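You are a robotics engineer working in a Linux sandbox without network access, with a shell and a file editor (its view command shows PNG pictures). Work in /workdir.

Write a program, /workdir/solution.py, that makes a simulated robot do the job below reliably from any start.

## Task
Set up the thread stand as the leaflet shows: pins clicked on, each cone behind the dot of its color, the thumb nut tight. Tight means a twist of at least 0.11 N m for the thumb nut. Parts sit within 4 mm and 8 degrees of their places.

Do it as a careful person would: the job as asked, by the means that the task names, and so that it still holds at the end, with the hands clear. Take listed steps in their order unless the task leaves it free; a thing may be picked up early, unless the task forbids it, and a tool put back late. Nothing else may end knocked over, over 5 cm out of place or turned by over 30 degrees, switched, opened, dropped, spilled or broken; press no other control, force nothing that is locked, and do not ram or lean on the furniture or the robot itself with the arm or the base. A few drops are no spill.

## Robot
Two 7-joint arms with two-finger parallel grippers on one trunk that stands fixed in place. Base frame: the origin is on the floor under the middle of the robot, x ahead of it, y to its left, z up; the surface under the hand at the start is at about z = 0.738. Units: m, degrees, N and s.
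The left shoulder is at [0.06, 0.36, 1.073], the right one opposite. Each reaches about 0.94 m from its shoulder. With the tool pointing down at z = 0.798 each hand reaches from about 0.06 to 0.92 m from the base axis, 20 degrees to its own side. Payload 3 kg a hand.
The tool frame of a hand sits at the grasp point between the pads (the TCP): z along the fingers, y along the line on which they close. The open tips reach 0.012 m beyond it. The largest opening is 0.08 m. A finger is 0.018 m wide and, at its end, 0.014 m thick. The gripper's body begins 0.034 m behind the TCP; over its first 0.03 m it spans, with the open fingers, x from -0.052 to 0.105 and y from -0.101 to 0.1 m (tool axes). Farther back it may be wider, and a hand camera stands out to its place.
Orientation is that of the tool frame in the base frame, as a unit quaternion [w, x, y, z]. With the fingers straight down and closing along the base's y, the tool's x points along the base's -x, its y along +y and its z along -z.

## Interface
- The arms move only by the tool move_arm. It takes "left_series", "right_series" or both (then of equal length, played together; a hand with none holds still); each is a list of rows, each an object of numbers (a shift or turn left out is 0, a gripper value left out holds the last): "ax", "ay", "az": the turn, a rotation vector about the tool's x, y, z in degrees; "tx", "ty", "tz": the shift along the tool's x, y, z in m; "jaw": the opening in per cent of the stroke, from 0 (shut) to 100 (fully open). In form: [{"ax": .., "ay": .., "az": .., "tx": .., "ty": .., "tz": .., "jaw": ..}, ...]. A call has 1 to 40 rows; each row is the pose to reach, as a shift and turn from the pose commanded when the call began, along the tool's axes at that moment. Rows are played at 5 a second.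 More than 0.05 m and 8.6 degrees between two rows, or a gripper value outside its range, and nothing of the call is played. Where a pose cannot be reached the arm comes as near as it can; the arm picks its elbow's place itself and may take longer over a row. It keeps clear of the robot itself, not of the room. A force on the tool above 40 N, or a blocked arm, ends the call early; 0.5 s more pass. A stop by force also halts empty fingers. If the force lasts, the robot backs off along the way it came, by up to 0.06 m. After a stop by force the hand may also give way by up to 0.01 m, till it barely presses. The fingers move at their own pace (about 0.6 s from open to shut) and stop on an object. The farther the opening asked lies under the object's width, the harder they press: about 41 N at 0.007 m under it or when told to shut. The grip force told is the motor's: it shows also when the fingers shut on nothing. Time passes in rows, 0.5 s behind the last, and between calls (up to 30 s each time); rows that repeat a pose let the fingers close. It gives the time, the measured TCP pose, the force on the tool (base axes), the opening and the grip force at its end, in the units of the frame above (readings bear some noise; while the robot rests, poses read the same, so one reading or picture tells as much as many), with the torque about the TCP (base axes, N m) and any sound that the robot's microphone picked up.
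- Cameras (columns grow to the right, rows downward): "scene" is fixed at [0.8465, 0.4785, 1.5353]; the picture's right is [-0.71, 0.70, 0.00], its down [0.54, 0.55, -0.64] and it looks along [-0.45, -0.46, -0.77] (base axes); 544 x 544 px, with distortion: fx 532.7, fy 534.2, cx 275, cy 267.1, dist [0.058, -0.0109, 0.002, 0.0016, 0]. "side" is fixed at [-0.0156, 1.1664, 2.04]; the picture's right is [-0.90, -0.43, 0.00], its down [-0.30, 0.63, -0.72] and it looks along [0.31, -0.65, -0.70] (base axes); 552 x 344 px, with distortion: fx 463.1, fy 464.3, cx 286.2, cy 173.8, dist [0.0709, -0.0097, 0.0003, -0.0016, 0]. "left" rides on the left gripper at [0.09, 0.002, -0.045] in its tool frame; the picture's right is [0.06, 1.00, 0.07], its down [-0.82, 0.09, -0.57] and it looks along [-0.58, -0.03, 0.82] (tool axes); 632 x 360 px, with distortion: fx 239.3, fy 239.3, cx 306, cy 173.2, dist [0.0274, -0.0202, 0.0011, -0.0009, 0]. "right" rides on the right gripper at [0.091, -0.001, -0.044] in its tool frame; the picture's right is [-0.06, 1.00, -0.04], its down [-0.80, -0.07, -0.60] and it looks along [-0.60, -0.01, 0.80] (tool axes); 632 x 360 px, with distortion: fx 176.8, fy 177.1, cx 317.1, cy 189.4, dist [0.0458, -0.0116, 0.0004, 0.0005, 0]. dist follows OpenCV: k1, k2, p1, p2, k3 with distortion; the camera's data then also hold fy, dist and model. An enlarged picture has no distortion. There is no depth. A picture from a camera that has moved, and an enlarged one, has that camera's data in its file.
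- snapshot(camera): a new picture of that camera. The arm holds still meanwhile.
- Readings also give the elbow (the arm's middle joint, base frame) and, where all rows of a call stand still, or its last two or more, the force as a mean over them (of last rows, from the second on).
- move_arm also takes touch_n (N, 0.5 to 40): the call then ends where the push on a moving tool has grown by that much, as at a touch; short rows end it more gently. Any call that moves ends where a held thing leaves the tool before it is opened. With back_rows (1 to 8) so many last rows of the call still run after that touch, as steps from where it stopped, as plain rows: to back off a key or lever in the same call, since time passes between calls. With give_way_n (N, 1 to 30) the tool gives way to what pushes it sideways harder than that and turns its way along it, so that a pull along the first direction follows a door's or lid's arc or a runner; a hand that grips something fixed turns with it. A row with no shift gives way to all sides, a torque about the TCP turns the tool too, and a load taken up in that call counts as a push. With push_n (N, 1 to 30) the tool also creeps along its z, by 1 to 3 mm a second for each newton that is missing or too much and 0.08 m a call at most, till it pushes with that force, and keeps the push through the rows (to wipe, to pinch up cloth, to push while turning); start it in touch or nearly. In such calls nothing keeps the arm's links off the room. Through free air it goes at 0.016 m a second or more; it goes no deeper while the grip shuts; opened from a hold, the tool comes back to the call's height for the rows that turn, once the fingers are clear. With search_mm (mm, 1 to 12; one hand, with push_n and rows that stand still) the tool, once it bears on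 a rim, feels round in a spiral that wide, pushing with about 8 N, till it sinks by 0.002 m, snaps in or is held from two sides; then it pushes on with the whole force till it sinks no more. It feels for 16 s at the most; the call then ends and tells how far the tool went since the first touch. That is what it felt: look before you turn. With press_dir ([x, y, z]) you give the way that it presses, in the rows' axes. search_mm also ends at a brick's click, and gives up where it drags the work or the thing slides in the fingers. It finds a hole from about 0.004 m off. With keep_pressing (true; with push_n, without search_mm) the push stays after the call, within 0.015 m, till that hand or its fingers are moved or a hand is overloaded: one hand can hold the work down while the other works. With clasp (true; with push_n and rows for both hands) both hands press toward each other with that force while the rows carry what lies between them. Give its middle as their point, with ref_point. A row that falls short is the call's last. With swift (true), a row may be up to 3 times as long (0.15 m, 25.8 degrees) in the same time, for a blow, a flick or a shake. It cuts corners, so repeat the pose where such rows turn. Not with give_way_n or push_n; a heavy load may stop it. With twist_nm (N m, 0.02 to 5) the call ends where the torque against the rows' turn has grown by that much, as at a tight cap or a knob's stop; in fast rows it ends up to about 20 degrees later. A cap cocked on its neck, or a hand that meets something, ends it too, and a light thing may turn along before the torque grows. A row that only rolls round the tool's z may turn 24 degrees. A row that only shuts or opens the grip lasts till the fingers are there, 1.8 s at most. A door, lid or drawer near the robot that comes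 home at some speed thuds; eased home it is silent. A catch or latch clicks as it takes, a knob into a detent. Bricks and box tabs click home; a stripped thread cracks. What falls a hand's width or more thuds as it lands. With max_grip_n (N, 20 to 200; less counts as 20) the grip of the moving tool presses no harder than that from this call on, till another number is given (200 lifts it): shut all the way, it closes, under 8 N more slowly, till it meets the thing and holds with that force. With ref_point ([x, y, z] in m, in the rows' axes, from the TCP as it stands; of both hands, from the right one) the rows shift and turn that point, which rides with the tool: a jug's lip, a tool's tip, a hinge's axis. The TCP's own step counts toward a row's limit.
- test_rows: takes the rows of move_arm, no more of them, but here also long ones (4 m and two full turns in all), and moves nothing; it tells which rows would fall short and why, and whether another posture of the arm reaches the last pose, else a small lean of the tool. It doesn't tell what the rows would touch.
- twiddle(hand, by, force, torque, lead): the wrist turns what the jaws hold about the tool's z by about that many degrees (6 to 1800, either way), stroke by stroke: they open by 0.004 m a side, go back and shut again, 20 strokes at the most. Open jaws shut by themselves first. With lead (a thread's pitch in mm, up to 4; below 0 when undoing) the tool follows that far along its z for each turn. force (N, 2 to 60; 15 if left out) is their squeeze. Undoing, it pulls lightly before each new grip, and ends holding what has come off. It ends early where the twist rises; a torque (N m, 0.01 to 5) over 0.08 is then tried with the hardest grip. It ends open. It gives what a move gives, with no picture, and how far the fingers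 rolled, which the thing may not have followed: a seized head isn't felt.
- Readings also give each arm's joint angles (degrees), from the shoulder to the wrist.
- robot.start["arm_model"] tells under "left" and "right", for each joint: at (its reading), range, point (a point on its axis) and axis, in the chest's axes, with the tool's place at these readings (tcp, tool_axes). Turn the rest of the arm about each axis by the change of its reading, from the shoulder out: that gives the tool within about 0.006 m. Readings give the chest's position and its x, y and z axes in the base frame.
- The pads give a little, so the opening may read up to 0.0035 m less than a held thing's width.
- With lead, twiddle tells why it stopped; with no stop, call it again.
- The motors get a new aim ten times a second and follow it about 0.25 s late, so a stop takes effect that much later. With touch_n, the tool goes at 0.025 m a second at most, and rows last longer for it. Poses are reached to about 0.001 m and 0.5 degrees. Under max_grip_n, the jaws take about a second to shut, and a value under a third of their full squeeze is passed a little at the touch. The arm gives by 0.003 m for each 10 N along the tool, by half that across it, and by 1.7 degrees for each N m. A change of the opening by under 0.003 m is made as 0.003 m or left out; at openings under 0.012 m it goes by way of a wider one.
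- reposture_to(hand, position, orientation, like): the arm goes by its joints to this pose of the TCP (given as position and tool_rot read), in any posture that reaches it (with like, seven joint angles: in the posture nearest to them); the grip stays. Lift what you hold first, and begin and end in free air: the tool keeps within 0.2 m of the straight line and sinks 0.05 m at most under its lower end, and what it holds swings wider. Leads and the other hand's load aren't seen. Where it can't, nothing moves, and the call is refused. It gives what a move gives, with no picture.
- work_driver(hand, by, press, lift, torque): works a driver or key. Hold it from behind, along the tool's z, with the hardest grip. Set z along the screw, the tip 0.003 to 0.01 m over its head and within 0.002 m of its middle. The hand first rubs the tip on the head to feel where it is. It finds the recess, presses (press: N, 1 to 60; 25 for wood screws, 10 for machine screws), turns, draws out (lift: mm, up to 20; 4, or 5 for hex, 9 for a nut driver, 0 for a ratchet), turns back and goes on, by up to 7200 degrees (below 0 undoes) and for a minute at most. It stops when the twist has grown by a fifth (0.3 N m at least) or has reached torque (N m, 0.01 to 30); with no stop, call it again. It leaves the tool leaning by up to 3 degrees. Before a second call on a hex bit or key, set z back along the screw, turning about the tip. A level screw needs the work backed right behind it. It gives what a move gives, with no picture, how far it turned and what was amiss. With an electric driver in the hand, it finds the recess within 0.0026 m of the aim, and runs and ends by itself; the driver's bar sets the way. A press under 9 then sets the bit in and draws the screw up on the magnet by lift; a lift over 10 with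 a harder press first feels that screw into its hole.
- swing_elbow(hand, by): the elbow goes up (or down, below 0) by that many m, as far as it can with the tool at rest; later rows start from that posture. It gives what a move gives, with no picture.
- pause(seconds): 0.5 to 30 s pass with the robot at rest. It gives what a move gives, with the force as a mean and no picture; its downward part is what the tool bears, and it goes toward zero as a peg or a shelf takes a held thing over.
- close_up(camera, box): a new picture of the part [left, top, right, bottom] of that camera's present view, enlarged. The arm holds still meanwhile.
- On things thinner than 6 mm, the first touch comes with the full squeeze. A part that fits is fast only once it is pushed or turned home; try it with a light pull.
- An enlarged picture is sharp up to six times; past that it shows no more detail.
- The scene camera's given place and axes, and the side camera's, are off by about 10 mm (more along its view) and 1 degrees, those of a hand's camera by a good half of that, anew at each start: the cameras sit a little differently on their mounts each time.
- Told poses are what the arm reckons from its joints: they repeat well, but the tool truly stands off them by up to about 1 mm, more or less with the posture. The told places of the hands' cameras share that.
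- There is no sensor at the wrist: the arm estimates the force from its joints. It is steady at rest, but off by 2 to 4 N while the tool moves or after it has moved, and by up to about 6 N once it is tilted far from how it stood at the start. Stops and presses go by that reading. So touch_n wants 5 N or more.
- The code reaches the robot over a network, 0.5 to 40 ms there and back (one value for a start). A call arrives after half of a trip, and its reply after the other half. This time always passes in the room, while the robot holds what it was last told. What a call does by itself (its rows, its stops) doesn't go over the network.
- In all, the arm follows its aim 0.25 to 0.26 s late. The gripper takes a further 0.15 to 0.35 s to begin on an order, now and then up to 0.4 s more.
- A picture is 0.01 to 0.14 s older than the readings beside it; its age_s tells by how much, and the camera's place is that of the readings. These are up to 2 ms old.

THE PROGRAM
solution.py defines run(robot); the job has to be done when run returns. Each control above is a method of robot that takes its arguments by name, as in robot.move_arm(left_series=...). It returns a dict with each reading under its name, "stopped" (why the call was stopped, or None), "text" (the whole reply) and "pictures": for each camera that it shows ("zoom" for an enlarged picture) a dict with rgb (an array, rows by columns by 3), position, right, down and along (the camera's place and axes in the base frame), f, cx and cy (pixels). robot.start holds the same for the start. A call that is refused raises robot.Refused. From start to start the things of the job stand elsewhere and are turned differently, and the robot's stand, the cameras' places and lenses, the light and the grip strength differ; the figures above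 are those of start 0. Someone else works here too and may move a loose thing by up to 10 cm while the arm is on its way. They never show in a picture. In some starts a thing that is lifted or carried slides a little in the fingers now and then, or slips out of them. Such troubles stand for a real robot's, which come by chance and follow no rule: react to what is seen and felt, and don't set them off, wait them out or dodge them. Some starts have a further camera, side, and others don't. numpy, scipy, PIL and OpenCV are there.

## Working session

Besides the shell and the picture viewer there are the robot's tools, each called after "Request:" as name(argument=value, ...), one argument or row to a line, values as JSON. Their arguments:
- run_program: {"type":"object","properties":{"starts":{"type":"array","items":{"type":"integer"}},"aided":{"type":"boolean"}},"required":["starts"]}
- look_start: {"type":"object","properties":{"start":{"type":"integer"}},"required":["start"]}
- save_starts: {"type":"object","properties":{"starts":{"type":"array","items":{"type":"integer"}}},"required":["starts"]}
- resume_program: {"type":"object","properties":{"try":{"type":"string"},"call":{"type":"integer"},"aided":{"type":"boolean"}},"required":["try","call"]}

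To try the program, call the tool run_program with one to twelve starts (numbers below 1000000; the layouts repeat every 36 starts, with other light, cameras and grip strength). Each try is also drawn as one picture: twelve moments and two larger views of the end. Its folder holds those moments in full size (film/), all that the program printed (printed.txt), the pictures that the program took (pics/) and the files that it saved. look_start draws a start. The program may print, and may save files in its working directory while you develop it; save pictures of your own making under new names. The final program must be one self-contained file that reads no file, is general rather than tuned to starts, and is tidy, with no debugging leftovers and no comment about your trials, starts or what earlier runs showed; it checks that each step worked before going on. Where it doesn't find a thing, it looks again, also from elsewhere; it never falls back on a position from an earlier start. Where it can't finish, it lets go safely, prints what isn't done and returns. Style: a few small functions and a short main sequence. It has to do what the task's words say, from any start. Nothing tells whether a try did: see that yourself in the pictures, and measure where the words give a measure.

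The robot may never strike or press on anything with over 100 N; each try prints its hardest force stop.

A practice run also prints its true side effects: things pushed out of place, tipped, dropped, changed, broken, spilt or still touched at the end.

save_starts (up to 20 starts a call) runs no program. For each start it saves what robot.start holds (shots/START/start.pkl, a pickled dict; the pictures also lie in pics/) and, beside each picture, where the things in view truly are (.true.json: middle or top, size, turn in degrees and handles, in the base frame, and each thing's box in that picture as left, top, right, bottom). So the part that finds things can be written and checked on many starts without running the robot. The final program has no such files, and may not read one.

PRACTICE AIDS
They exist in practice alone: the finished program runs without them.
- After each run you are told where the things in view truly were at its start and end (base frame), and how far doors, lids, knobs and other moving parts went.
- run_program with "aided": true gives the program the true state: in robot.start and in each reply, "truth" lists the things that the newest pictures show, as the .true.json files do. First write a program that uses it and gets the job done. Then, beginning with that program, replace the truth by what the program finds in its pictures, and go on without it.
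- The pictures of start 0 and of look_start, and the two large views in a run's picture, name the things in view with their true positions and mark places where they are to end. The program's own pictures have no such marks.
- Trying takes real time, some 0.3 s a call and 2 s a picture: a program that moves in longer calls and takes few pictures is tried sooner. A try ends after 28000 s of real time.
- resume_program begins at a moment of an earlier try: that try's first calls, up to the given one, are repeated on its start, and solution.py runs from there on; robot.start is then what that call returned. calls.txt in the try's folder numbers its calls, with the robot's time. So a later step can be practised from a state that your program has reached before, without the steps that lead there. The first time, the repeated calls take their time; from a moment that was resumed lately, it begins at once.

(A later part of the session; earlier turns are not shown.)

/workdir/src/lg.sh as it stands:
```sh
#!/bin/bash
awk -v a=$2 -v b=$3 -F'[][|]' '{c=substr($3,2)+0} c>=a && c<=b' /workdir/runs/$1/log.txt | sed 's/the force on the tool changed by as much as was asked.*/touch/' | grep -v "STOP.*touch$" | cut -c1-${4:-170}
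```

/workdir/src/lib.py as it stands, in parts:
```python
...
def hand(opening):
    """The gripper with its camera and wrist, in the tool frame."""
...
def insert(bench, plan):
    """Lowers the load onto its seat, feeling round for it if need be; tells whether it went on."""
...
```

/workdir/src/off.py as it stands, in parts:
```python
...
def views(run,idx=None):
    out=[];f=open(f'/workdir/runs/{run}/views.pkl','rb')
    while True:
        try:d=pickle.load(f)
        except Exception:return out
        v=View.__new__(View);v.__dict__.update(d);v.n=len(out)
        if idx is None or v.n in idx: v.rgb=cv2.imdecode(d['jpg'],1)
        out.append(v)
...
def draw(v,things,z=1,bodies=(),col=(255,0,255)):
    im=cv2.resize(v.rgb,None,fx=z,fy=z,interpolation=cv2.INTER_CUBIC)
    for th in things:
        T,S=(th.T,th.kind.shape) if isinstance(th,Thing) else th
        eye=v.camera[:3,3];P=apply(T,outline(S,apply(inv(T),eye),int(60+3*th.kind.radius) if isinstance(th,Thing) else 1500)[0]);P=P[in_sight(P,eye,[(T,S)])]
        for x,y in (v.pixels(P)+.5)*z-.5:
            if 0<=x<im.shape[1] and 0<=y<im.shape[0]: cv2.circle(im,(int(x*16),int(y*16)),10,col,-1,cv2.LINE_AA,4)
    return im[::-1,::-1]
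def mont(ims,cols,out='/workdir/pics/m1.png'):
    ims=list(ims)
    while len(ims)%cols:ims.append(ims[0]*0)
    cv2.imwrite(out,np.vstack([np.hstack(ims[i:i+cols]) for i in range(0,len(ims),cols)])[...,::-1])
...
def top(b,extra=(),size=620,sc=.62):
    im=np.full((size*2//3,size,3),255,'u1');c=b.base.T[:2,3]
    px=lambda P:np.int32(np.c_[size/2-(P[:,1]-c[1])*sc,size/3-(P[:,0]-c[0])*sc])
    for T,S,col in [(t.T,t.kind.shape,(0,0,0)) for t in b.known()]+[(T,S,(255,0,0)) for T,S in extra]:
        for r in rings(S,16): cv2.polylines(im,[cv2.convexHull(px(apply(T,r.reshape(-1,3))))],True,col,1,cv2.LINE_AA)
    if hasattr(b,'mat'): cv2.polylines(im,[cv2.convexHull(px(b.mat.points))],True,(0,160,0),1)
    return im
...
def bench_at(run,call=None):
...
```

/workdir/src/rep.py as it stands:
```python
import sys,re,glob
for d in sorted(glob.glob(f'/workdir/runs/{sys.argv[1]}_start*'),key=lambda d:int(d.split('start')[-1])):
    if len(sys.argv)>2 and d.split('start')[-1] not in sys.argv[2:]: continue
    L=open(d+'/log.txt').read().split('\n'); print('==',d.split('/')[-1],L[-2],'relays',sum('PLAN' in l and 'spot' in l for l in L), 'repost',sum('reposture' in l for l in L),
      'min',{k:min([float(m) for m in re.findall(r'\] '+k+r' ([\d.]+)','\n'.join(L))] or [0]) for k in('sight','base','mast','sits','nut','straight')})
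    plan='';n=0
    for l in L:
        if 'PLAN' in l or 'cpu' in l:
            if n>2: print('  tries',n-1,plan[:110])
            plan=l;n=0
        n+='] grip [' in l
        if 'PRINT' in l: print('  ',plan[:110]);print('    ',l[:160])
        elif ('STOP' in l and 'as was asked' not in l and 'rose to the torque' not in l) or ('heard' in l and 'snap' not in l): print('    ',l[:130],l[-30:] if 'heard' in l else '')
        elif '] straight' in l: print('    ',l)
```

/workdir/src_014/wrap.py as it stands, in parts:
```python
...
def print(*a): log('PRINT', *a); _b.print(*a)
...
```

```bash
cd /workdir/src; cp -r ../src ../src_021; python rep.py 021 | cut -c1-190 | tr -d "'"; ls ../runs | grep ^020; python - <<'EOF'
import json,glob
t=json.load(open('/workdir/shots/5/pics/000_scene.true.json')); print([k for k in t]); print([ (k,str(v)[:600]) for k,v in t.items() if k!='things'])
EOF
```

```text
== 021_start7 [1281|c734|v251] cpu 119 relays 5 repost 0 min {sight: 0.57, base: 0.46, mast: 0.67, sits: 0.7, nut: 0.72, straight: 0.83}
     [322|c222|v89] move_arm STOP stopped in row 6 (left hand): the held thing left the tool; the commanded pose is now the measured on 
   [298|c211|v87] PLAN pin [595. 116. 753.] left lean -97 grip [-5.6 0. 49.2] open 19 cost 15 -> (spot, ([483.,
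     [322|c222|v89] PRINT the pin did not come up; looking again
     [1275|c730|v251] straight 0.83 [ 0. -0.2 -2.6]
== 021_start8 [1038|c600|v199] cpu 82 relays 1 repost 0 min {sight: 0.53, base: 0.48, mast: 0.53, sits: 0.71, nut: 0.66, straight: 0.73}
  tries 4 [329|c240|v94] PLAN pin [529. 198. 758.] left lean -60 grip [-9.8 -0. 60.8] open 19 cost 10 -> [ 33 -18 0]
     [1032|c596|v199] straight 0.73 [-0.1 0. -1.2]
== 021_start10 [1132|c648|v233] cpu 114 relays 2 repost 2 min {sight: 0.57, base: 0.52, mast: 0.61, sits: 0.68, nut: 0.69, straight: 0.71}
   [252|c182|v78] PLAN pin [356. 163. 755.] right lean -52 grip [-10.1 0. 60.6] open 19 cost 12 -> [ 99 -18 0]
     [284|c198|v81] PRINT it found no way there; nothing moved; looking again
     [1125|c644|v233] straight 0.71 [ 0. 0.1 -2. ]
== 021_start13 [1047|c583|v196] cpu 97 relays 1 repost 0 min {sight: 0.5, base: 0.46, mast: 0.57, sits: 0.67, nut: 0.66, straight: 0.66}
     [1041|c579|v196] straight 0.66 [ 0. 0.1 -2. ]
== 021_start16 [1121|c609|v203] cpu 124 relays 2 repost 1 min {sight: 0.59, base: 0.53, mast: 0.65, sits: 0.57, nut: 0.71, straight: 0.83}
     [1116|c605|v203] straight 0.83 [-0. -0.1 -2.7]
== 021_start19 [969|c535|v187] cpu 79 relays 2 repost 1 min {sight: 0.53, base: 0.48, mast: 0.69, sits: 0.6, nut: 0.64, straight: 0.75}
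     [963|c531|v187] straight 0.75 [ 0. 0.1 -2.5]
== 021_start20 [1209|c702|v244] cpu 116 relays 3 repost 2 min {sight: 0.11, base: 0.49, mast: 0.56, sits: 0.65, nut: 0.67, straight: 0.72}
   [862|c573|v196] PLAN thumb nut [ 578. -224. 761.] right lean -0 grip [ 0. 0. 15.] open 38 cost 4 -> [ 0 44 208
     [869|c579|v198] PRINT the thumb nut has been moved; looking again
     [1203|c698|v244] straight 0.72 [ 0. -0. -1.1]
== 021_start23 [1382|c785|v278] cpu 181 relays 3 repost 1 min {sight: 0.54, base: 0.43, mast: 0.57, sits: 0.68, nut: 0.7, straight: 0.74}
     [341|c229|v91] move_arm STOP stopped in row 4 (right hand): the arm was blocked (hand on something outside); the commanded pose is 
   [304|c212|v87] PLAN pin [569. 18. 761.] right lean -60 grip [-10.3 0. 60.6] open 19 cost 11 -> [ 99 -18 0]
     [341|c229|v91] PRINT the hand was stopped over the base; looking again
     [904|c572|v200] move_arm STOP stopped in row 5 (left hand): the held thing left the tool; the commanded pose is now the measured o 
   [883|c559|v197] PLAN cone [555. 4. 791.] left lean -0 grip [ 0. 0. 60.] open 49 cost 3 -> [ 33 -18 17]
     [904|c572|v200] PRINT the left hand was stopped on its way; looking again
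     [1376|c781|v278] straight 0.74 [ 0.1 -0.1 -2.5]
['time_s', 'things']
[('time_s', '0.0')]
```

View /workdir/runs/021_start23/film.png

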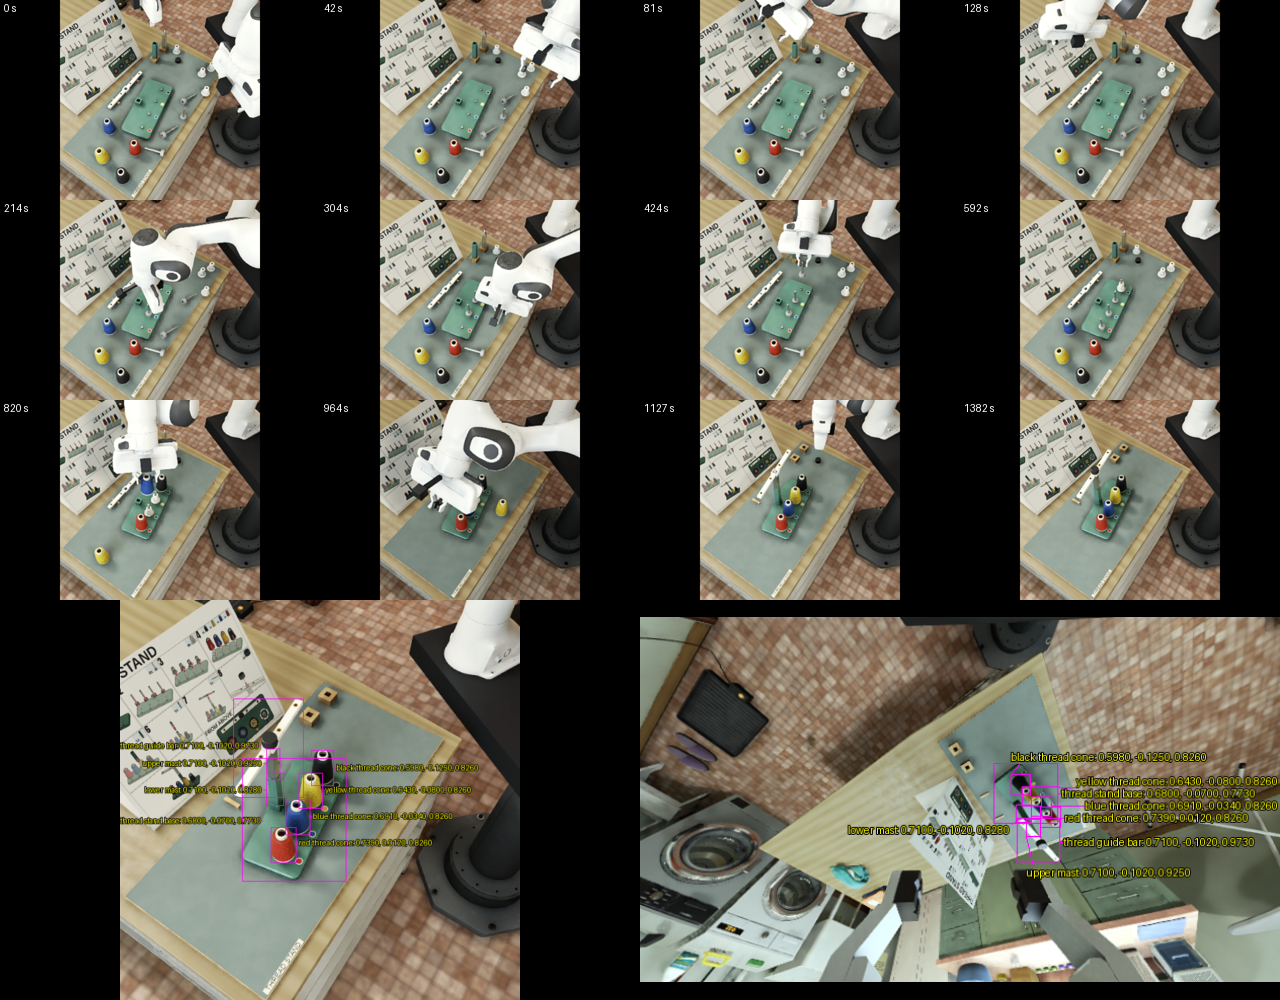

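```bash
cd /workdir/src; ./lg.sh 021_start23 212 230 330 | sed 's/, ((0.*//'; grep -A1 "survey" ../runs/021_start23/log.txt | grep PLAN | sed -n 2p;  cat > /tmp/a.py <<'EOF'
import sys; sys.path.insert(0,'/workdir/src')
from off import *
run='021_start23'; V=views(run,[90]); b=bench_at(run,212); T=V[90].own_hand[0]; print(T)
mont([cv2.resize(draw(V[90],[]),(490,280)),top(b,[(T,hand(8))],420,.42)],2)
EOF
python /tmp/a.py
```

```text
[304|c212|v87] sits 0.69 [0.7 0.1 0.6] [-0.2 0.8 0. ]
[304|c212|v87] PLAN pin [569. 18. 761.] right lean -60 grip [-10.3 0. 60.6] open 19 cost 11 -> [ 99 -18 0]
[323|c217|v87] joints [ 26. 67. 30. 42. -27. 114. 2.] [ -7. 3. 17. -1. -13. 2. 4.]
[324|c220|v89] sight 0.54 [ 0.2 1.4 -0.5] [ 0.3 -0.3 -0. ] over floor -1.3
[329|c221|v89] lower [ 0.2 -0.3 0.4] [-1.3 0.8 1.1]
[333|c224|v90] grip [((0.71), ([ 0.2, -0.4, 0. ]), ([-0. , -0.4, 0.1]))
[338|c226|v90] elbow right [-55. 53. 63. 141. -38. -17. -35.] [ 277. -542. 1235.] [ 200. -324. 1366.] [ 592. -134. 934.]
[339|c227|v90] swung [-34. 38. 38. 131. -72. -32. 10.]
[339|c227|v90] joints [-34. 38. 38. 131. -72. -32. 10.] [ -44. 27. 30. -2. -184. -69. 152.]
[341|c229|v91] move_arm STOP stopped in row 4 (right hand): the arm was blocked (hand on something outside); the commanded pose is now the measured one
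[341|c229|v91] PRINT the hand was stopped over the base; looking again
[341|c229|v91] None
[403|c294|v123] PLAN pin [ 387. -360. 1273.] right lean -60 grip [-10.8 0.1 60.6] open 16 cost 4 -> [ 99 -18 0]
[[  -0.26   -0.86    0.44  591.69]
 [  -0.44    0.51    0.74 -134.08]
 [  -0.86    0.     -0.51  934.59]
 [   0.      0.      0.      1.  ]]
```

View /workdir/pics/m1.png

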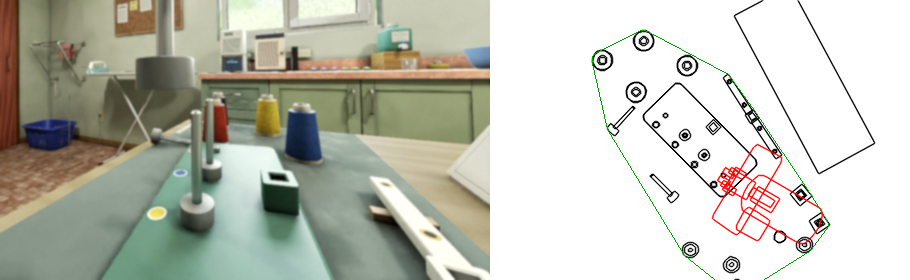

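```bash
cd /workdir/src && ls && wc -l p*.py && cat p3_arm.py p4_bench.py
```

```text
cal.pkl
cal2.pkl
ed.py
exp.py
fails.py
gather.py
lg.sh
lib.py
moves.py
off.py
p1_shapes.py
p2_vision.py
p2b_search.py
p3_arm.py
p4_bench.py
p5_find.py
p6_plan.py
p7_job.py
rep.py
resume.py
sim.py
simall.sh
t1.py
t2.py
t3.py
t4.py
t5.py
t6.py
t7.py
t8.py
wrap.py
  212 p1_shapes.py
  100 p2_vision.py
   62 p2b_search.py
  139 p3_arm.py
  131 p4_bench.py
  171 p5_find.py
  121 p6_plan.py
  302 p7_job.py
 1238 total
# ---------------------------------------------------------------- the arms

STRETCHED = 29      # the elbow's angle when the arm is straight


def camera_pose(picture):
    return frame([picture[axis] for axis in ('right', 'down', 'along')], picture['position'])


def between(poses, step):
    """The poses after the first, filled up to steps that are short enough for a row."""
    path = []
    for a, b in zip(poses, poses[1:]):
        change = inv(a) @ b
        count = int(max(norm(change[:3, 3]) / step, norm(rotvec(change)) / 7.5)) + 1
        shares = np.arange(1, count + 1)[:, None] / count
        path += list(a @ pose(shares * change[:3, 3], shares * rotvec(change)))
    return path


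class Arm:
    """One arm: its readings, its reach, its moves and its camera."""

    def __init__(self, robot, side):
        start, model = robot.start, robot.start['arm_model'][side]
        self.robot, self.side, lens = robot, side, start['pictures'][side]
        self.focal, self.centre, self.size = lens['f'], np.r_[lens['cx'], lens['cy']], np.array(lens['rgb'].shape[1::-1])
        self.rest, self.limits = np.array(model['at']), np.transpose(model['range'])
        self.axes, self.pivots = np.array(model['axis']), 1000 * np.array(model['point'])
        self.chest = frame(start['chest axes'], start['chest position'])
        self.tcp = frame(model['tool_axes'], model['tcp'])
        self.shoulder = apply(self.chest, self.pivots[0])
        self.home = pose(self.shoulder + [340, 0, 220]) @ DOWN
        self.load, self.grip, self.snaps = None, None, 0
        self.read(start)
        self.mount = self.told_mount = inv(self.T) @ camera_pose(lens)

    def read(self, reply):
        w, *xyz = reply[self.side + '_tool_rot']
        self.T = frame(Rotation.from_quat([*xyz, w]).as_matrix().T, reply[self.side + '_position'])
        self.joints = np.array(reply[self.side + '_joint angles'])
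        self.force = np.array(reply[self.side + '_contact_force'])
        self.opening = 1000 * reply[self.side + '_opening']
        self.snaps += 'snap' in reply['text']
        if self.load:
            self.load.T = self.T @ inv(self.grip)
        return reply

    def chain(self, joints):
        """For rows of joint angles: the tool's poses, the joints' axes and their pivots."""
        T, axes, pivots = np.tile(self.chest, (len(joints), 1, 1)), [], []
        for axis, pivot, turn in zip(self.axes, self.pivots, (joints - self.rest).T):
            T = T @ pose(pivot, turn[:, None] * axis)
            axes.append(T[:, :3, :3] @ axis)
            pivots.append(T[:, :3, 3])
            T = T @ pose(-pivot)
        return T @ self.tcp, np.stack(axes, 1), np.stack(pivots, 1)

    def solve(self, goals):
        """Joint angles for each pose, and how awkward they are (inf: out of reach)."""
        goals, (low, high) = np.array(goals), self.limits
        joints, centre = np.tile(self.rest, (len(goals), 1)), (low[6] + high[6]) / 2
        for turn in range(40):
            T, axes, pivots = self.chain(joints)
            miss = np.c_[(goals - T)[:, :3, 3] / 5, rotvec(goals @ inv(T))]
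            if abs(miss).max() < .05:
                break
            J = np.concatenate([np.radians(np.cross(axes, T[:, None, :3, 3] - pivots)) / 5, axes], 2)
            J[:, :6] *= turn > 0
            step = (J @ np.linalg.solve(J.swapaxes(1, 2) @ J + .002 * np.eye(6), miss[..., None]))[..., 0]
            joints += step / np.maximum(abs(step[:, :6]).max(1, keepdims=True) / 15, 1)
            joints[:, 6] = centre + wrap(joints[:, 6] - centre)
            joints[:, :6] = np.clip(joints, low + 6, high - 6)[:, :6]
            joints[:, 3] = np.maximum(joints[:, 3], STRETCHED)
        room = np.minimum(np.minimum(joints - low, high - joints).min(1), joints[:, 3] - STRETCHED + 6)
        other_hand = norm(pivots - (self.home[:3, 3] + 80 * Z) * [1, -1, 1], axis=2).min(1)
        fine = (norm(miss, axis=1) < .2) & (room > 5) & (other_hand > 280)
        return joints, np.where(fine, 30 / np.maximum(room, 5), np.inf)

    def series(self, path):
        """The argument of move_arm that leads along these poses."""
        changes = inv(self.T) @ np.array(path)
        turns = rotvec(changes)
        for before, turn in zip(turns, turns[1:]):
            if norm(turn - before) > 180:
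                turn -= 360 * unit(turn)
        rows = np.c_[changes[:, :3, 3] / 1000, turns].tolist()
        return {self.side + '_series': [dict(zip(('tx', 'ty', 'tz', 'ax', 'ay', 'az'), row)) for row in rows]}

    def can_follow(self, poses):
        return 'fall short' not in self.robot.test_rows(**self.series(poses))['text']

    def move(self, *poses, step=35, **options):
        """Goes straight from pose to pose; tells whether nothing stopped it."""
        path = between([self.T, *poses], step) + [poses[-1]] * 2
        for first in range(0, len(path), 23):
            if self.read(self.robot.move_arm(**self.series(path[first:first + 23]), **options))['stopped']:
                return False
        return True

    def raise_elbow(self):
        """Undoes the elbow's drift to the side."""
        now, upmost = self.chain(np.r_[[self.joints], self.solve([self.T])[0]])[2][:, 3]
        if norm(now - upmost) > 60 and now[2] < upmost[2]:
            log('elbow', self.side, self.joints.round(), now.round(), upmost.round(), self.T[:3, 3].round())
            self.read(self.robot.swing_elbow(hand=self.side, by=.3))
            log('swung', self.joints.round())

    def press(self, force):
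        down = (-self.T[2, :3]).tolist()
        self.read(self.robot.move_arm(**self.series([self.T] * 5), push_n=force, press_dir=down))
        log('press', force, self.T[:3, 3], self.force)

    def twiddle(self, by, torque):
        """Turns a nut; tells whether it took that torque."""
        reply = self.robot.twiddle(hand=self.side, by=by, force=20, torque=torque, lead=by / abs(by))
        return 'rose to the torque' in (self.read(reply)['stopped'] or '')

    def jaws(self, opening):
        self.read(self.robot.move_arm(**{self.side + '_series': [{'jaw': float(opening / .8)}]}))

    def picture(self, aim, half):
        """An enlarged picture; its middle and half height are given as tangents of the view angle."""
        half = self.size * np.clip(self.focal * half / self.size[1], 1 / 12, 1 / 2)
        middle = np.clip(self.focal * np.array(aim) + self.centre, half, self.size - half)
        reply = self.robot.close_up(camera=self.side, box=np.r_[middle - half, middle + half].tolist())
        self.T = camera_pose(reply['pictures']['zoom']) @ inv(self.told_mount)
        return View(reply['pictures']['zoom'], self.T @ self.mount, (self.T, hand(round(self.opening))[:7]))

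    def look(self, points):
        """A picture that takes in these points."""
        seen = apply(inv(self.T @ self.mount), points)
        seen = np.clip(seen[:, :2] / seen[:, 2:].clip(1), -self.centre / self.focal, self.centre / self.focal)
        return self.picture((seen.min(0) + seen.max(0)) / 2, (np.ptp(seen, axis=0) / [3.5, 2]).max() + .05)

    def look_around(self):
        return [self.picture(aim, .315) for aim in product((-.55, .55), (-.31, .31))]


# ---------------------------------------------------------------- the bench

# What goes where on the base: at which height, how much higher it meets its seat, how much higher it is let go.
LEAFLET_STEPS = [(PIN, STUDS, 0, 8, 0), (HOLDER, STUDS, 13, 67, 8), (CONE, STUDS, 17, 63, 1),
                 (LOWER, [SOCKET], 2, 20, 0), (UPPER, [SOCKET], 92, 20, 0),
                 (BAR, [SOCKET], 196.5, 21, 0), (NUT, [SOCKET], 208, 9, 2)]


class Seat:
    """A place for a part, given in the frame of the thing under it. On a mast, it follows that mast."""

    def __init__(self, kind, under, at=(0, 0, 0), entry=0, drop=0, mast=None):
        self.kind, self.under, self.at, self.entry, self.drop = kind, under, np.array(at), entry, drop
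        self.mast, self.colour = mast, None

    @property
    def T(self):
        if self.mast and self.mast.seat:
            return self.mast.T @ pose(self.at - self.mast.seat.at)
        return self.under.T @ pose(self.at)


class Bench:
    """The arms and all that is known to stand on the table."""

    def __init__(self, robot):
        self.robot, self.arms = robot, [Arm(robot, side) for side in ('left', 'right')]
        self.floor, self.ceiling = 745, 1075
        self.things = [Thing(kind) for kind in (BASE, LEAFLET, BLOCK, BLOCK, *[PIN, HOLDER, CONE] * 4,
                                                LOWER, UPPER, BAR, NUT)]
        self.base = self.things[0]
        (lower,), (upper,) = map(self.all, MASTS)
        self.seats = [Seat(kind, self.base, (*spot, z), entry, drop, {UPPER: lower, BAR: upper, NUT: upper}.get(kind))
                      for kind, spots, z, entry, drop in LEAFLET_STEPS for spot in spots]
        self.workers, self.failures, self.tight = [], [], False
        self.mat = self.supports = None

    def all(self, kind):
        return [thing for thing in self.things if thing.kind is kind]

    def free_seats(self):
        return [seat for seat in self.seats if all(thing.seat is not seat for thing in self.things)]

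    def holder(self, thing):
        return next((arm for arm in self.arms if arm.load is thing), None)

    def move_base(self, T):
        for thing in self.things:
            if thing.seat:
                thing.T = T @ inv(self.base.T) @ thing.T
        self.base.T = T

    def known(self, *but):
        return [thing for thing in self.things if thing.T is not None and thing not in but]

    def bodies(self, *but):
        return [(thing.T, thing.kind.shape) for thing in self.known(*but)]

    def cloud(self, *but):
        return np.concatenate([np.zeros((1, 3))] + [apply(thing.T, thing.kind.skin) for thing in self.known(*but)])


def clearance(shape, T, cloud):
    """How far a shape at that pose keeps from the points, up to 20 mm."""
    local, corners = apply(inv(T), cloud), rings(shape, 16).reshape(-1, 3)
    near = ((local > corners.min(0) - 20) & (local < corners.max(0) + 20)).all(1)
    return gap(shape, local[near]).min(initial=20)


def crossing(arm, goal):
    """Poses from the tool's to the goal; the wrist turns the way round that its joint allows."""
    lean = swing(arm.T[:3, 2], goal[:3, 2])
    wrist = (arm.solve([goal])[0][0, 6] - arm.joints[6]) * (arm.axes[6] @ arm.tcp[:3, 2])
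    roll = wrist + wrap(rotvec(inv(pose(turn=lean) @ arm.T) @ goal)[2] - wrist)
    shift = (goal - arm.T)[:3, 3]
    shares = np.linspace(0, 1, int(max(norm(shift) / 33, np.hypot(norm(lean), roll) / 7.3)) + 2)[:, None]
    return pose(arm.T[:3, 3] + shares * shift, shares * lean) @ pose(turn=rotvec(arm.T)) @ pose(turn=shares * roll * Z)


def travel(bench, arm, goal, *then):
    """Brings the hand to the goal over all that is in the way, in a posture that can go on to `then`."""
    for other in bench.arms:
        if other is not arm and goal is not arm.home and norm(other.T - other.home) > 20:
            travel(bench, other, other.home)
    path, cloud = crossing(arm, goal), bench.cloud(arm.load)
    if len(bench.known()) < len(bench.things):
        path[:, 2, 3] = path[:, 2, 3].clip(bench.ceiling)
    parts = [(hand(round(arm.opening)), np.eye(4))] + ([(arm.load.kind.shape, inv(arm.grip))] if arm.load else [])
    while any(clearance(shape, T @ held, cloud) < 10 for T in between(path, 15)[:-1] for shape, held in parts):
        path[:, 2, 3] = np.maximum(path[:, 2, 3], path[:, 2, 3].min() + 20)
    if not arm.can_follow([*path[::3], path[-1], goal, *then]):
        log('reposture')
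        path = np.array([raised(T, max(bench.ceiling + 30 - T[2, 3], 0)) for T in (arm.T, goal)])
        arm.move(path[0])
        x, y, z, w = Rotation.from_matrix(goal[:3, :3]).as_quat().tolist()
        arm.read(arm.robot.reposture_to(hand=arm.side, position=(path[1, :3, 3] / 1000).tolist(),
                                        orientation=[w, x, y, z], like=arm.solve(path[1:])[0][0].tolist()))
        path = path[1:]
    if not arm.move(*path, goal) or norm(arm.T - goal) > 15:
        raise Trouble(f'the {arm.side} hand was stopped on its way')
    arm.raise_elbow()


def viewpoints(bench, arm, point, count, slant, aside=0):
    """High, unlike poses from which the camera has the point that far aside of its picture's middle."""
    poses = np.array([pose(turn=yaw * Z) @ DOWN @ pose(turn=[roll, pitch, 0]) for yaw, pitch, roll
                      in product(range(0, 360, 30), (-10, 5, 20, 35), (-20, 0, 20))])
    cameras = poses @ arm.mount
    rays = cameras[:, :3, :3] @ unit(Z + aside * X)
    distance = (point[2] - bench.ceiling - cameras[:, 2, 3].clip(30)) / rays[:, 2]
    poses[:, :3, 3] = point - cameras[:, :3, 3] - rays * distance[:, None]
    usable = np.flatnonzero(arm.solve(poses)[1] < 1.5)
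    usable = usable[np.argsort(rays[usable, 2])]
    usable = usable[:max(4 * count, (-rays[usable, 2] > np.cos(np.radians(slant))).sum())]
    traits, chosen = np.c_[rays, .4 * poses[:, :3, 0]], list(usable[:1])
    while len(chosen) < min(count, len(usable)):
        chosen.append(usable[norm(traits[usable, None] - traits[chosen], axis=2).min(1).argmax()])
    return list(poses[chosen])


def tour(bench, arm, poses):
    """Yields at each of the poses that the hand gets to, in an order that spares the wrist."""
    wrists = arm.solve([arm.T, *poses])[0][:, 6]
    for k in np.argsort(wrists[1:] * np.sign(wrists.mean() - wrists[0])):
        try:
            travel(bench, arm, poses[k])
        except arm.robot.Refused:
            continue
        yield
```

```bash
cd /workdir/src && cat p7_job.py
```

```text
# ---------------------------------------------------------------- handling a part

NUDGES = [(0, 0), (1.3, 0), (-1.3, 0), (0, 1.3), (0, -1.3), (2.6, 0), (-2.6, 0)]     # across and along the jaws


def is_seated(thing, seat):
    if thing.T is None:
        return False
    off = inv(seat.T) @ thing.T
    slack = 4 + seat.entry * Z * (thing.kind is NUT)
    return norm((apply(off, thing.kind.middle) - thing.kind.middle) / slack) < 1 and off[2, 2] > np.cos(np.radians(7))


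def approach(bench, arm, goal, hover, thing):
    """Comes down to hover over the goal; gives two views of the thing, taken on the way."""
    heights = hover + np.array([70, 40, 20, 0])
    high = heights[np.isfinite(arm.solve([raised(goal, height) for height in heights])[1]).argmax()]
    travel(bench, arm, raised(goal, high), goal)
    log('joints', arm.joints.round(), (arm.joints - arm.solve([arm.T])[0][0]).round())
    first = arm.look(thing.corners)
    if not arm.move(raised(goal, hover), step=20):
        raise Trouble(f'the hand was stopped over the {thing.kind.name}')
    return [first, arm.look(thing.corners)]


def lower(arm, *poses):
    """Goes down to the last pose or to a touch, slowly at the end; gives the way that is left."""
    path = [arm.T, *between([arm.T, *poses], 5)]
    arm.move(*path[1:-2], *between(path[-3:], 2), touch_n=9)
    log('lower', (arm.T - poses[-1])[:3, 3], arm.force)
    return (arm.T - poses[-1])[2, 3]


def check_grip(bench, arm):
    """Sees how the load sits in the fingers; it may have slid."""
    thing, view = arm.load, arm.look(arm.load.corners)
    if arm.opening < 3:
        raise Trouble(f'the {thing.kind.name} slipped out of the fingers')
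    guesses = firm, slid = [Thing(thing.kind, arm.T @ inv(arm.grip)) for _ in range(2)]
    fit(slid, [view], bench.bodies(thing), (4, .5, 4, .5, 8, .5), 1, arm.T)
    for guess in guesses:
        fit(guess, [view], bench.bodies(thing), (.7, .7, .7, .5, 1.5, .5), .4, arm.T)
    best = slid if slid.support > firm.support + .06 else firm
    log('grip', [(round(g.support, 2), (inv(arm.T) @ g.T @ arm.grip)[:3, 3], rotvec(inv(arm.T) @ g.T @ arm.grip)) for g in guesses], arm.opening)
    if best.support > SEEN / 2:
        thing.T, arm.grip = best.T, inv(best.T) @ arm.T


def square_to_block(bench, mast, views):
    """Plans on the mast turned toward the middle of its play, as it wedges in its block at the end of it."""
    block = Thing(BLOCK, mast.T)
    if fit(block, views, bench.bodies(*bench.all(BLOCK)), (1, 1, 1, .3, .3, 4)) > SEEN:
        mast.T = mast.T @ pose(turn=rotvec(inv(mast.T) @ block.T) * Z * .6)


def take(bench, plan):
    """Picks the thing up, if it still is where it was."""
    arm, thing = plan.arm, plan.thing
    arm.jaws(plan.opening)
    before, views = thing.T, approach(bench, arm, thing.T @ plan.grip, HOVER, thing)
    seen = refit(bench, thing, views[1:]) and refit(bench, thing, views, .8, .4)
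    log('sight', round(thing.support, 2), apply(thing.T - before, thing.kind.middle), rotvec(thing.T @ inv(before)), 'over floor', round(thing.corners[:, 2].min() - bench.floor, 1))
    if not seen or norm(apply(thing.T - before, thing.kind.middle)) > 5:
        thing.T = None
        raise Trouble(f'the {thing.kind.name} has been moved')
    if thing.kind in MASTS:
        square_to_block(bench, thing, views)
    goal = thing.T @ plan.grip
    if lower(arm, goal @ pose(15 * goal[2, :3] * (X + Z)), goal) > 4:
        raise Trouble(f'the hand met something at the {thing.kind.name}')
    arm.jaws(0)
    if arm.opening < max(plan.opening - 15, 3):
        raise Trouble(f'the fingers missed the {thing.kind.name}')
    arm.load, arm.grip = thing, inv(thing.T) @ arm.T
    if not arm.move(raised(arm.T, HOVER), step=5, touch_n=13):
        if arm.opening > 3:
            lower(arm, goal)
            let_go(arm, plan.opening)
        raise Trouble(f'the {thing.kind.name} did not come up')
    check_grip(bench, arm)


def click(arm):
    """Presses the held pin down, harder and harder; tells whether it was heard to snap on."""
    for force in (8, 15, 24, 30):
        if not arm.snaps:
            arm.press(force)
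    if not arm.snaps:
        arm.move(raised(arm.T, -1.7))
    arm.press(2)
    return arm.snaps > 0


def insert(bench, plan):
    """Lowers the load onto its seat, feeling round for it if need be; tells whether it went on."""
    arm, seat = plan.arm, plan.seat
    arm.snaps, mounting = 0, seat.under is bench.base
    sideways, rim = np.array([unit(np.cross(arm.T[:3, 1], Z)), arm.T[:3, 1]]), 9
    for nudge in pose(NUDGES @ sideways):
        check_grip(bench, arm)
        goal = nudge @ seat.T @ plan.spin @ arm.grip
        lower(arm, raised(goal, seat.entry + 6))
        left = lower(arm, raised(goal, seat.drop))
        if mounting and seat.kind is PIN:
            rim = max(rim, min(left, 13))
            if left < rim - 1.7 and click(arm):
                return True
        elif left < (6 if mounting else 13):
            return True
        arm.move(raised(goal, seat.entry + 12), step=8)
    return False


def tighten(bench, plan):
    """Turns the held nut down its thread until it bears on the bar and takes the twist."""
    arm, nut, seat = plan.arm, plan.thing, plan.seat
    arm.press(5)
    arm.load, nut.seat, hold = None, seat, arm.T[2, 3] - nut.T[2, 3]
    centre = arm.T[:2, 3]
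    for torque in (.3, .3, .3, .3, .25, .25, .2, .2, .2, .2):
        firm = arm.twiddle(720, torque) and arm.twiddle(90, .2)
        seen = fit(nut, [arm.look(nut.corners)], bench.bodies(nut), (.5, .5, 2, .5, .5, .5), .4) > SEEN
        log('nut', round(nut.support, 2), (nut.T - seat.T)[:3, 3], arm.T[:2, 3] - centre, arm.joints[6])
        if not seen:
            raise Trouble('the thumb nut has come off')
        if firm and nut.T[2, 3] < seat.T[2, 3] + 1:
            bench.tight = True
            return
        if firm:
            arm.twiddle(-300, torque)
        arm.move(pose([*centre, nut.T[2, 3] + hold], rotvec(upright(arm.T @ DOWN))) @ DOWN)
    raise Trouble('the thumb nut does not get tight')


def let_go(arm, opening):
    arm.load = None
    arm.jaws(opening)
    arm.move(raised(arm.T, 75), step=15)


def follow_mast(bench, arm, mast, views):
    """Fits the mast, also in views from both sides, as the bar may hide it; tells whether it was seen."""
    over, views = arm.T, list(views)
    for side in pose(np.outer((40, -40), bench.base.T[:3, 1])) @ over:
        if clearance(hand(round(arm.opening)), side, bench.cloud(arm.load)) > 15 and arm.move(side, step=20):
            views.append(arm.look(mast.corners))
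    arm.move(over, step=20)
    before = mast.T  # log
    seen = fit(mast, views, bench.bodies(mast), (1, 1, 1, .3, .3, 1.5), .4) > .75 * SEEN
    log('mast', round(mast.support, 2), apply(mast.T - before, 110 * Z), rotvec(inv(bench.base.T) @ mast.T))
    return seen


def put(bench, plan):
    """Brings the load to its seat, lets go and looks whether it sits there."""
    arm, thing, seat = plan.arm, plan.thing, plan.seat
    views = approach(bench, arm, seat.T @ plan.spin @ arm.grip, seat.entry + 25, seat.mast or seat.under)
    mounting = seat.under is bench.base
    if mounting and not (follow_mast(bench, arm, seat.mast, views) if seat.mast else follow_base(bench, views)):
        raise Trouble('the stand has been moved')
    if not insert(bench, plan):
        raise Trouble(f'the {thing.kind.name} does not go on')
    if thing.kind is NUT and seat.mast:
        tighten(bench, plan)
    let_go(arm, plan.opening)
    thing.T = seat.T
    seen = refit(bench, thing, [arm.look(thing.corners)], 1 if mounting else 2.5, .5)
    log('sits', round(thing.support, 2), apply(inv(seat.T) @ thing.T, thing.kind.middle) - thing.kind.middle, rotvec(inv(seat.T) @ thing.T))
    if not seen:
        raise Trouble(f'the {thing.kind.name} is not where it was put')
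    if mounting and is_seated(thing, seat):
        thing.seat = seat


# ---------------------------------------------------------------- the job

def seats_for(bench, thing):
    """The free seats that suit the thing; a cone's is behind the dot of its colour."""
    seats = [seat for seat in bench.seats if seat.kind is thing.kind]
    if thing.kind is CONE:
        cones = [cone for cone in bench.all(CONE) if cone.colour is not None]
        unlike = cdist([cone.colour for cone in cones], [seat.colour for seat in seats], 'sqeuclidean')
        return [seats[linear_sum_assignment(unlike)[1][cones.index(thing)]]]
    return [seat for seat in seats if seat in bench.free_seats()]


def plan_aside(bench, things, anyway=False):
    """A move that sets aside one of the things if it would be shut in when its turn comes; or None."""
    for thing in things:
        seats = seats_for(bench, thing)
        task = bench, thing, seats, later_cloud(bench, thing.kind, seats)
        if (anyway or not plan_move(*task)) and (plan := plan_relay(*task)):
            return plan
    return None


def plan_easiest(bench, things):
    """A move that mounts one of the things, or brings it to where it can be mounted from; or None."""
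    tasks = [(bench, thing, seats_for(bench, thing), bench.cloud(thing)) for thing in things]
    plan = cheapest(plan_move(*task) for task in tasks)
    if plan and plan.cost < 14:
        return plan
    return cheapest([plan, next(filter(None, (plan_relay(*task) for task in tasks)), None)])


def next_plan(bench, kind):
    """The next move for this kind of part, or None. What would get shut in goes first, what is in the way last."""
    if held := [arm.load for arm in bench.arms if arm.load]:
        return plan_easiest(bench, held)
    loose = [thing for thing in bench.known() if thing.kind.grips and not thing.seat]
    due, others = [thing for thing in loose if thing.kind is kind], [thing for thing in loose if thing.kind is not kind]
    full = later_cloud(bench, kind, [])
    urgent = [thing for thing in due if all(way.cost > 12 for way in grips(bench, thing, full))]
    near = [other for reach in (80, 130) for other in others if any(norm(other.middle - t.middle) < reach for t in due)]
    return (plan_aside(bench, others) or plan_easiest(bench, urgent) or plan_easiest(bench, due)
            or plan_aside(bench, near, anyway=True))


def recover(bench):
    """Lifts the hands off the work and looks where everything is now."""
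    for arm in bench.arms:
        arm.read(arm.robot.pause(seconds=.5))
        if arm.opening < 3:
            arm.load = None
        if not arm.load:
            arm.jaws(min(arm.opening + 6, 80))
        if arm.T[2, 3] < bench.ceiling:
            arm.move(raised(arm.T, 75), step=12)
    survey(bench)


def mount(bench, kind):
    """Mounts all parts of one kind, taking up the work anew after each mishap."""
    for _ in range(8 + 4 * len(bench.all(kind))):
        if all(thing.seat for thing in bench.all(kind)):
            return
        try:
            if not (plan := next_plan(bench, kind)):
                raise Trouble(f'a {kind.name} cannot be found or reached')
            log('PLAN', describe(bench, plan))
            bench.failures.append((plan.arm, plan.thing.T @ plan.grip))
            if not plan.arm.load:
                take(bench, plan)
            put(bench, plan)
            bench.failures.pop()
        except (Trouble, bench.robot.Refused) as trouble:
            print(f'{trouble}; looking again')
            log(halt())
            recover(bench)
    raise Trouble(f'a {kind.name} could not be mounted')


def straighten(bench):
    """Turns the bar, which the nut has dragged round within its play, along the base again."""
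    bar, = bench.all(BAR)
    for _ in range(3):
        along = Thing(BAR, bench.base.T @ pose(bar.seat.at, -2 * Z))
        along.T[:3, 3] = bar.T[:3, 3]
        plan = cheapest(way for way in grips(bench, along, bench.cloud(bar), 15) if abs(way.grip[0, 3]) > 30)
        if not plan:
            break
        arm, goal = plan.arm, along.T @ plan.grip
        arm.jaws(70)
        travel(bench, arm, raised(goal, HOVER), goal)
        if lower(arm, goal) < 4:
            arm.jaws(13)
        let_go(arm, 50)
        seen = fit(along, [arm.look(bar.corners)], bench.bodies(bar), (2, 2, 1, .5, .5, 4)) > SEEN
        bar.T = along.T
        log('straight', round(along.support, 2), rotvec(inv(bench.base.T) @ bar.T))
        if seen and abs(rotvec(inv(bench.base.T) @ bar.T)[2] + 2) < 2.5:
            return
    raise Trouble('the guide bar does not stay along the base')


def withdraw(bench):
    """Sets down what the hands still hold and takes them clear of the work."""
    for arm in bench.arms:
        with suppress(Trouble, bench.robot.Refused):
            if thing := arm.load:
                spots = [spot for tilt in {0, thing.kind.rests[-1]} for spot in islice(free_spots(bench, thing, tilt), 20)]
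                if plan := plan_move(bench, thing, spots, bench.cloud(thing)):
                    put(bench, plan)
        with suppress(Trouble, bench.robot.Refused):
            travel(bench, arm, arm.home)


def run(robot):
    bench = Bench(robot)
    try:
        get_bearings(bench)
        for kind, *_ in LEAFLET_STEPS:
            mount(bench, kind)
        straighten(bench)
    except (Trouble, robot.Refused) as trouble:
        print(f'Giving up: {trouble}')
    withdraw(bench)
    for thing in bench.things:
        if thing.kind.grips and not thing.seat:
            print(f'Not done: a {thing.kind.name} is not mounted')
    if not bench.tight:
        print('Not done: the thumb nut is not tight')
```

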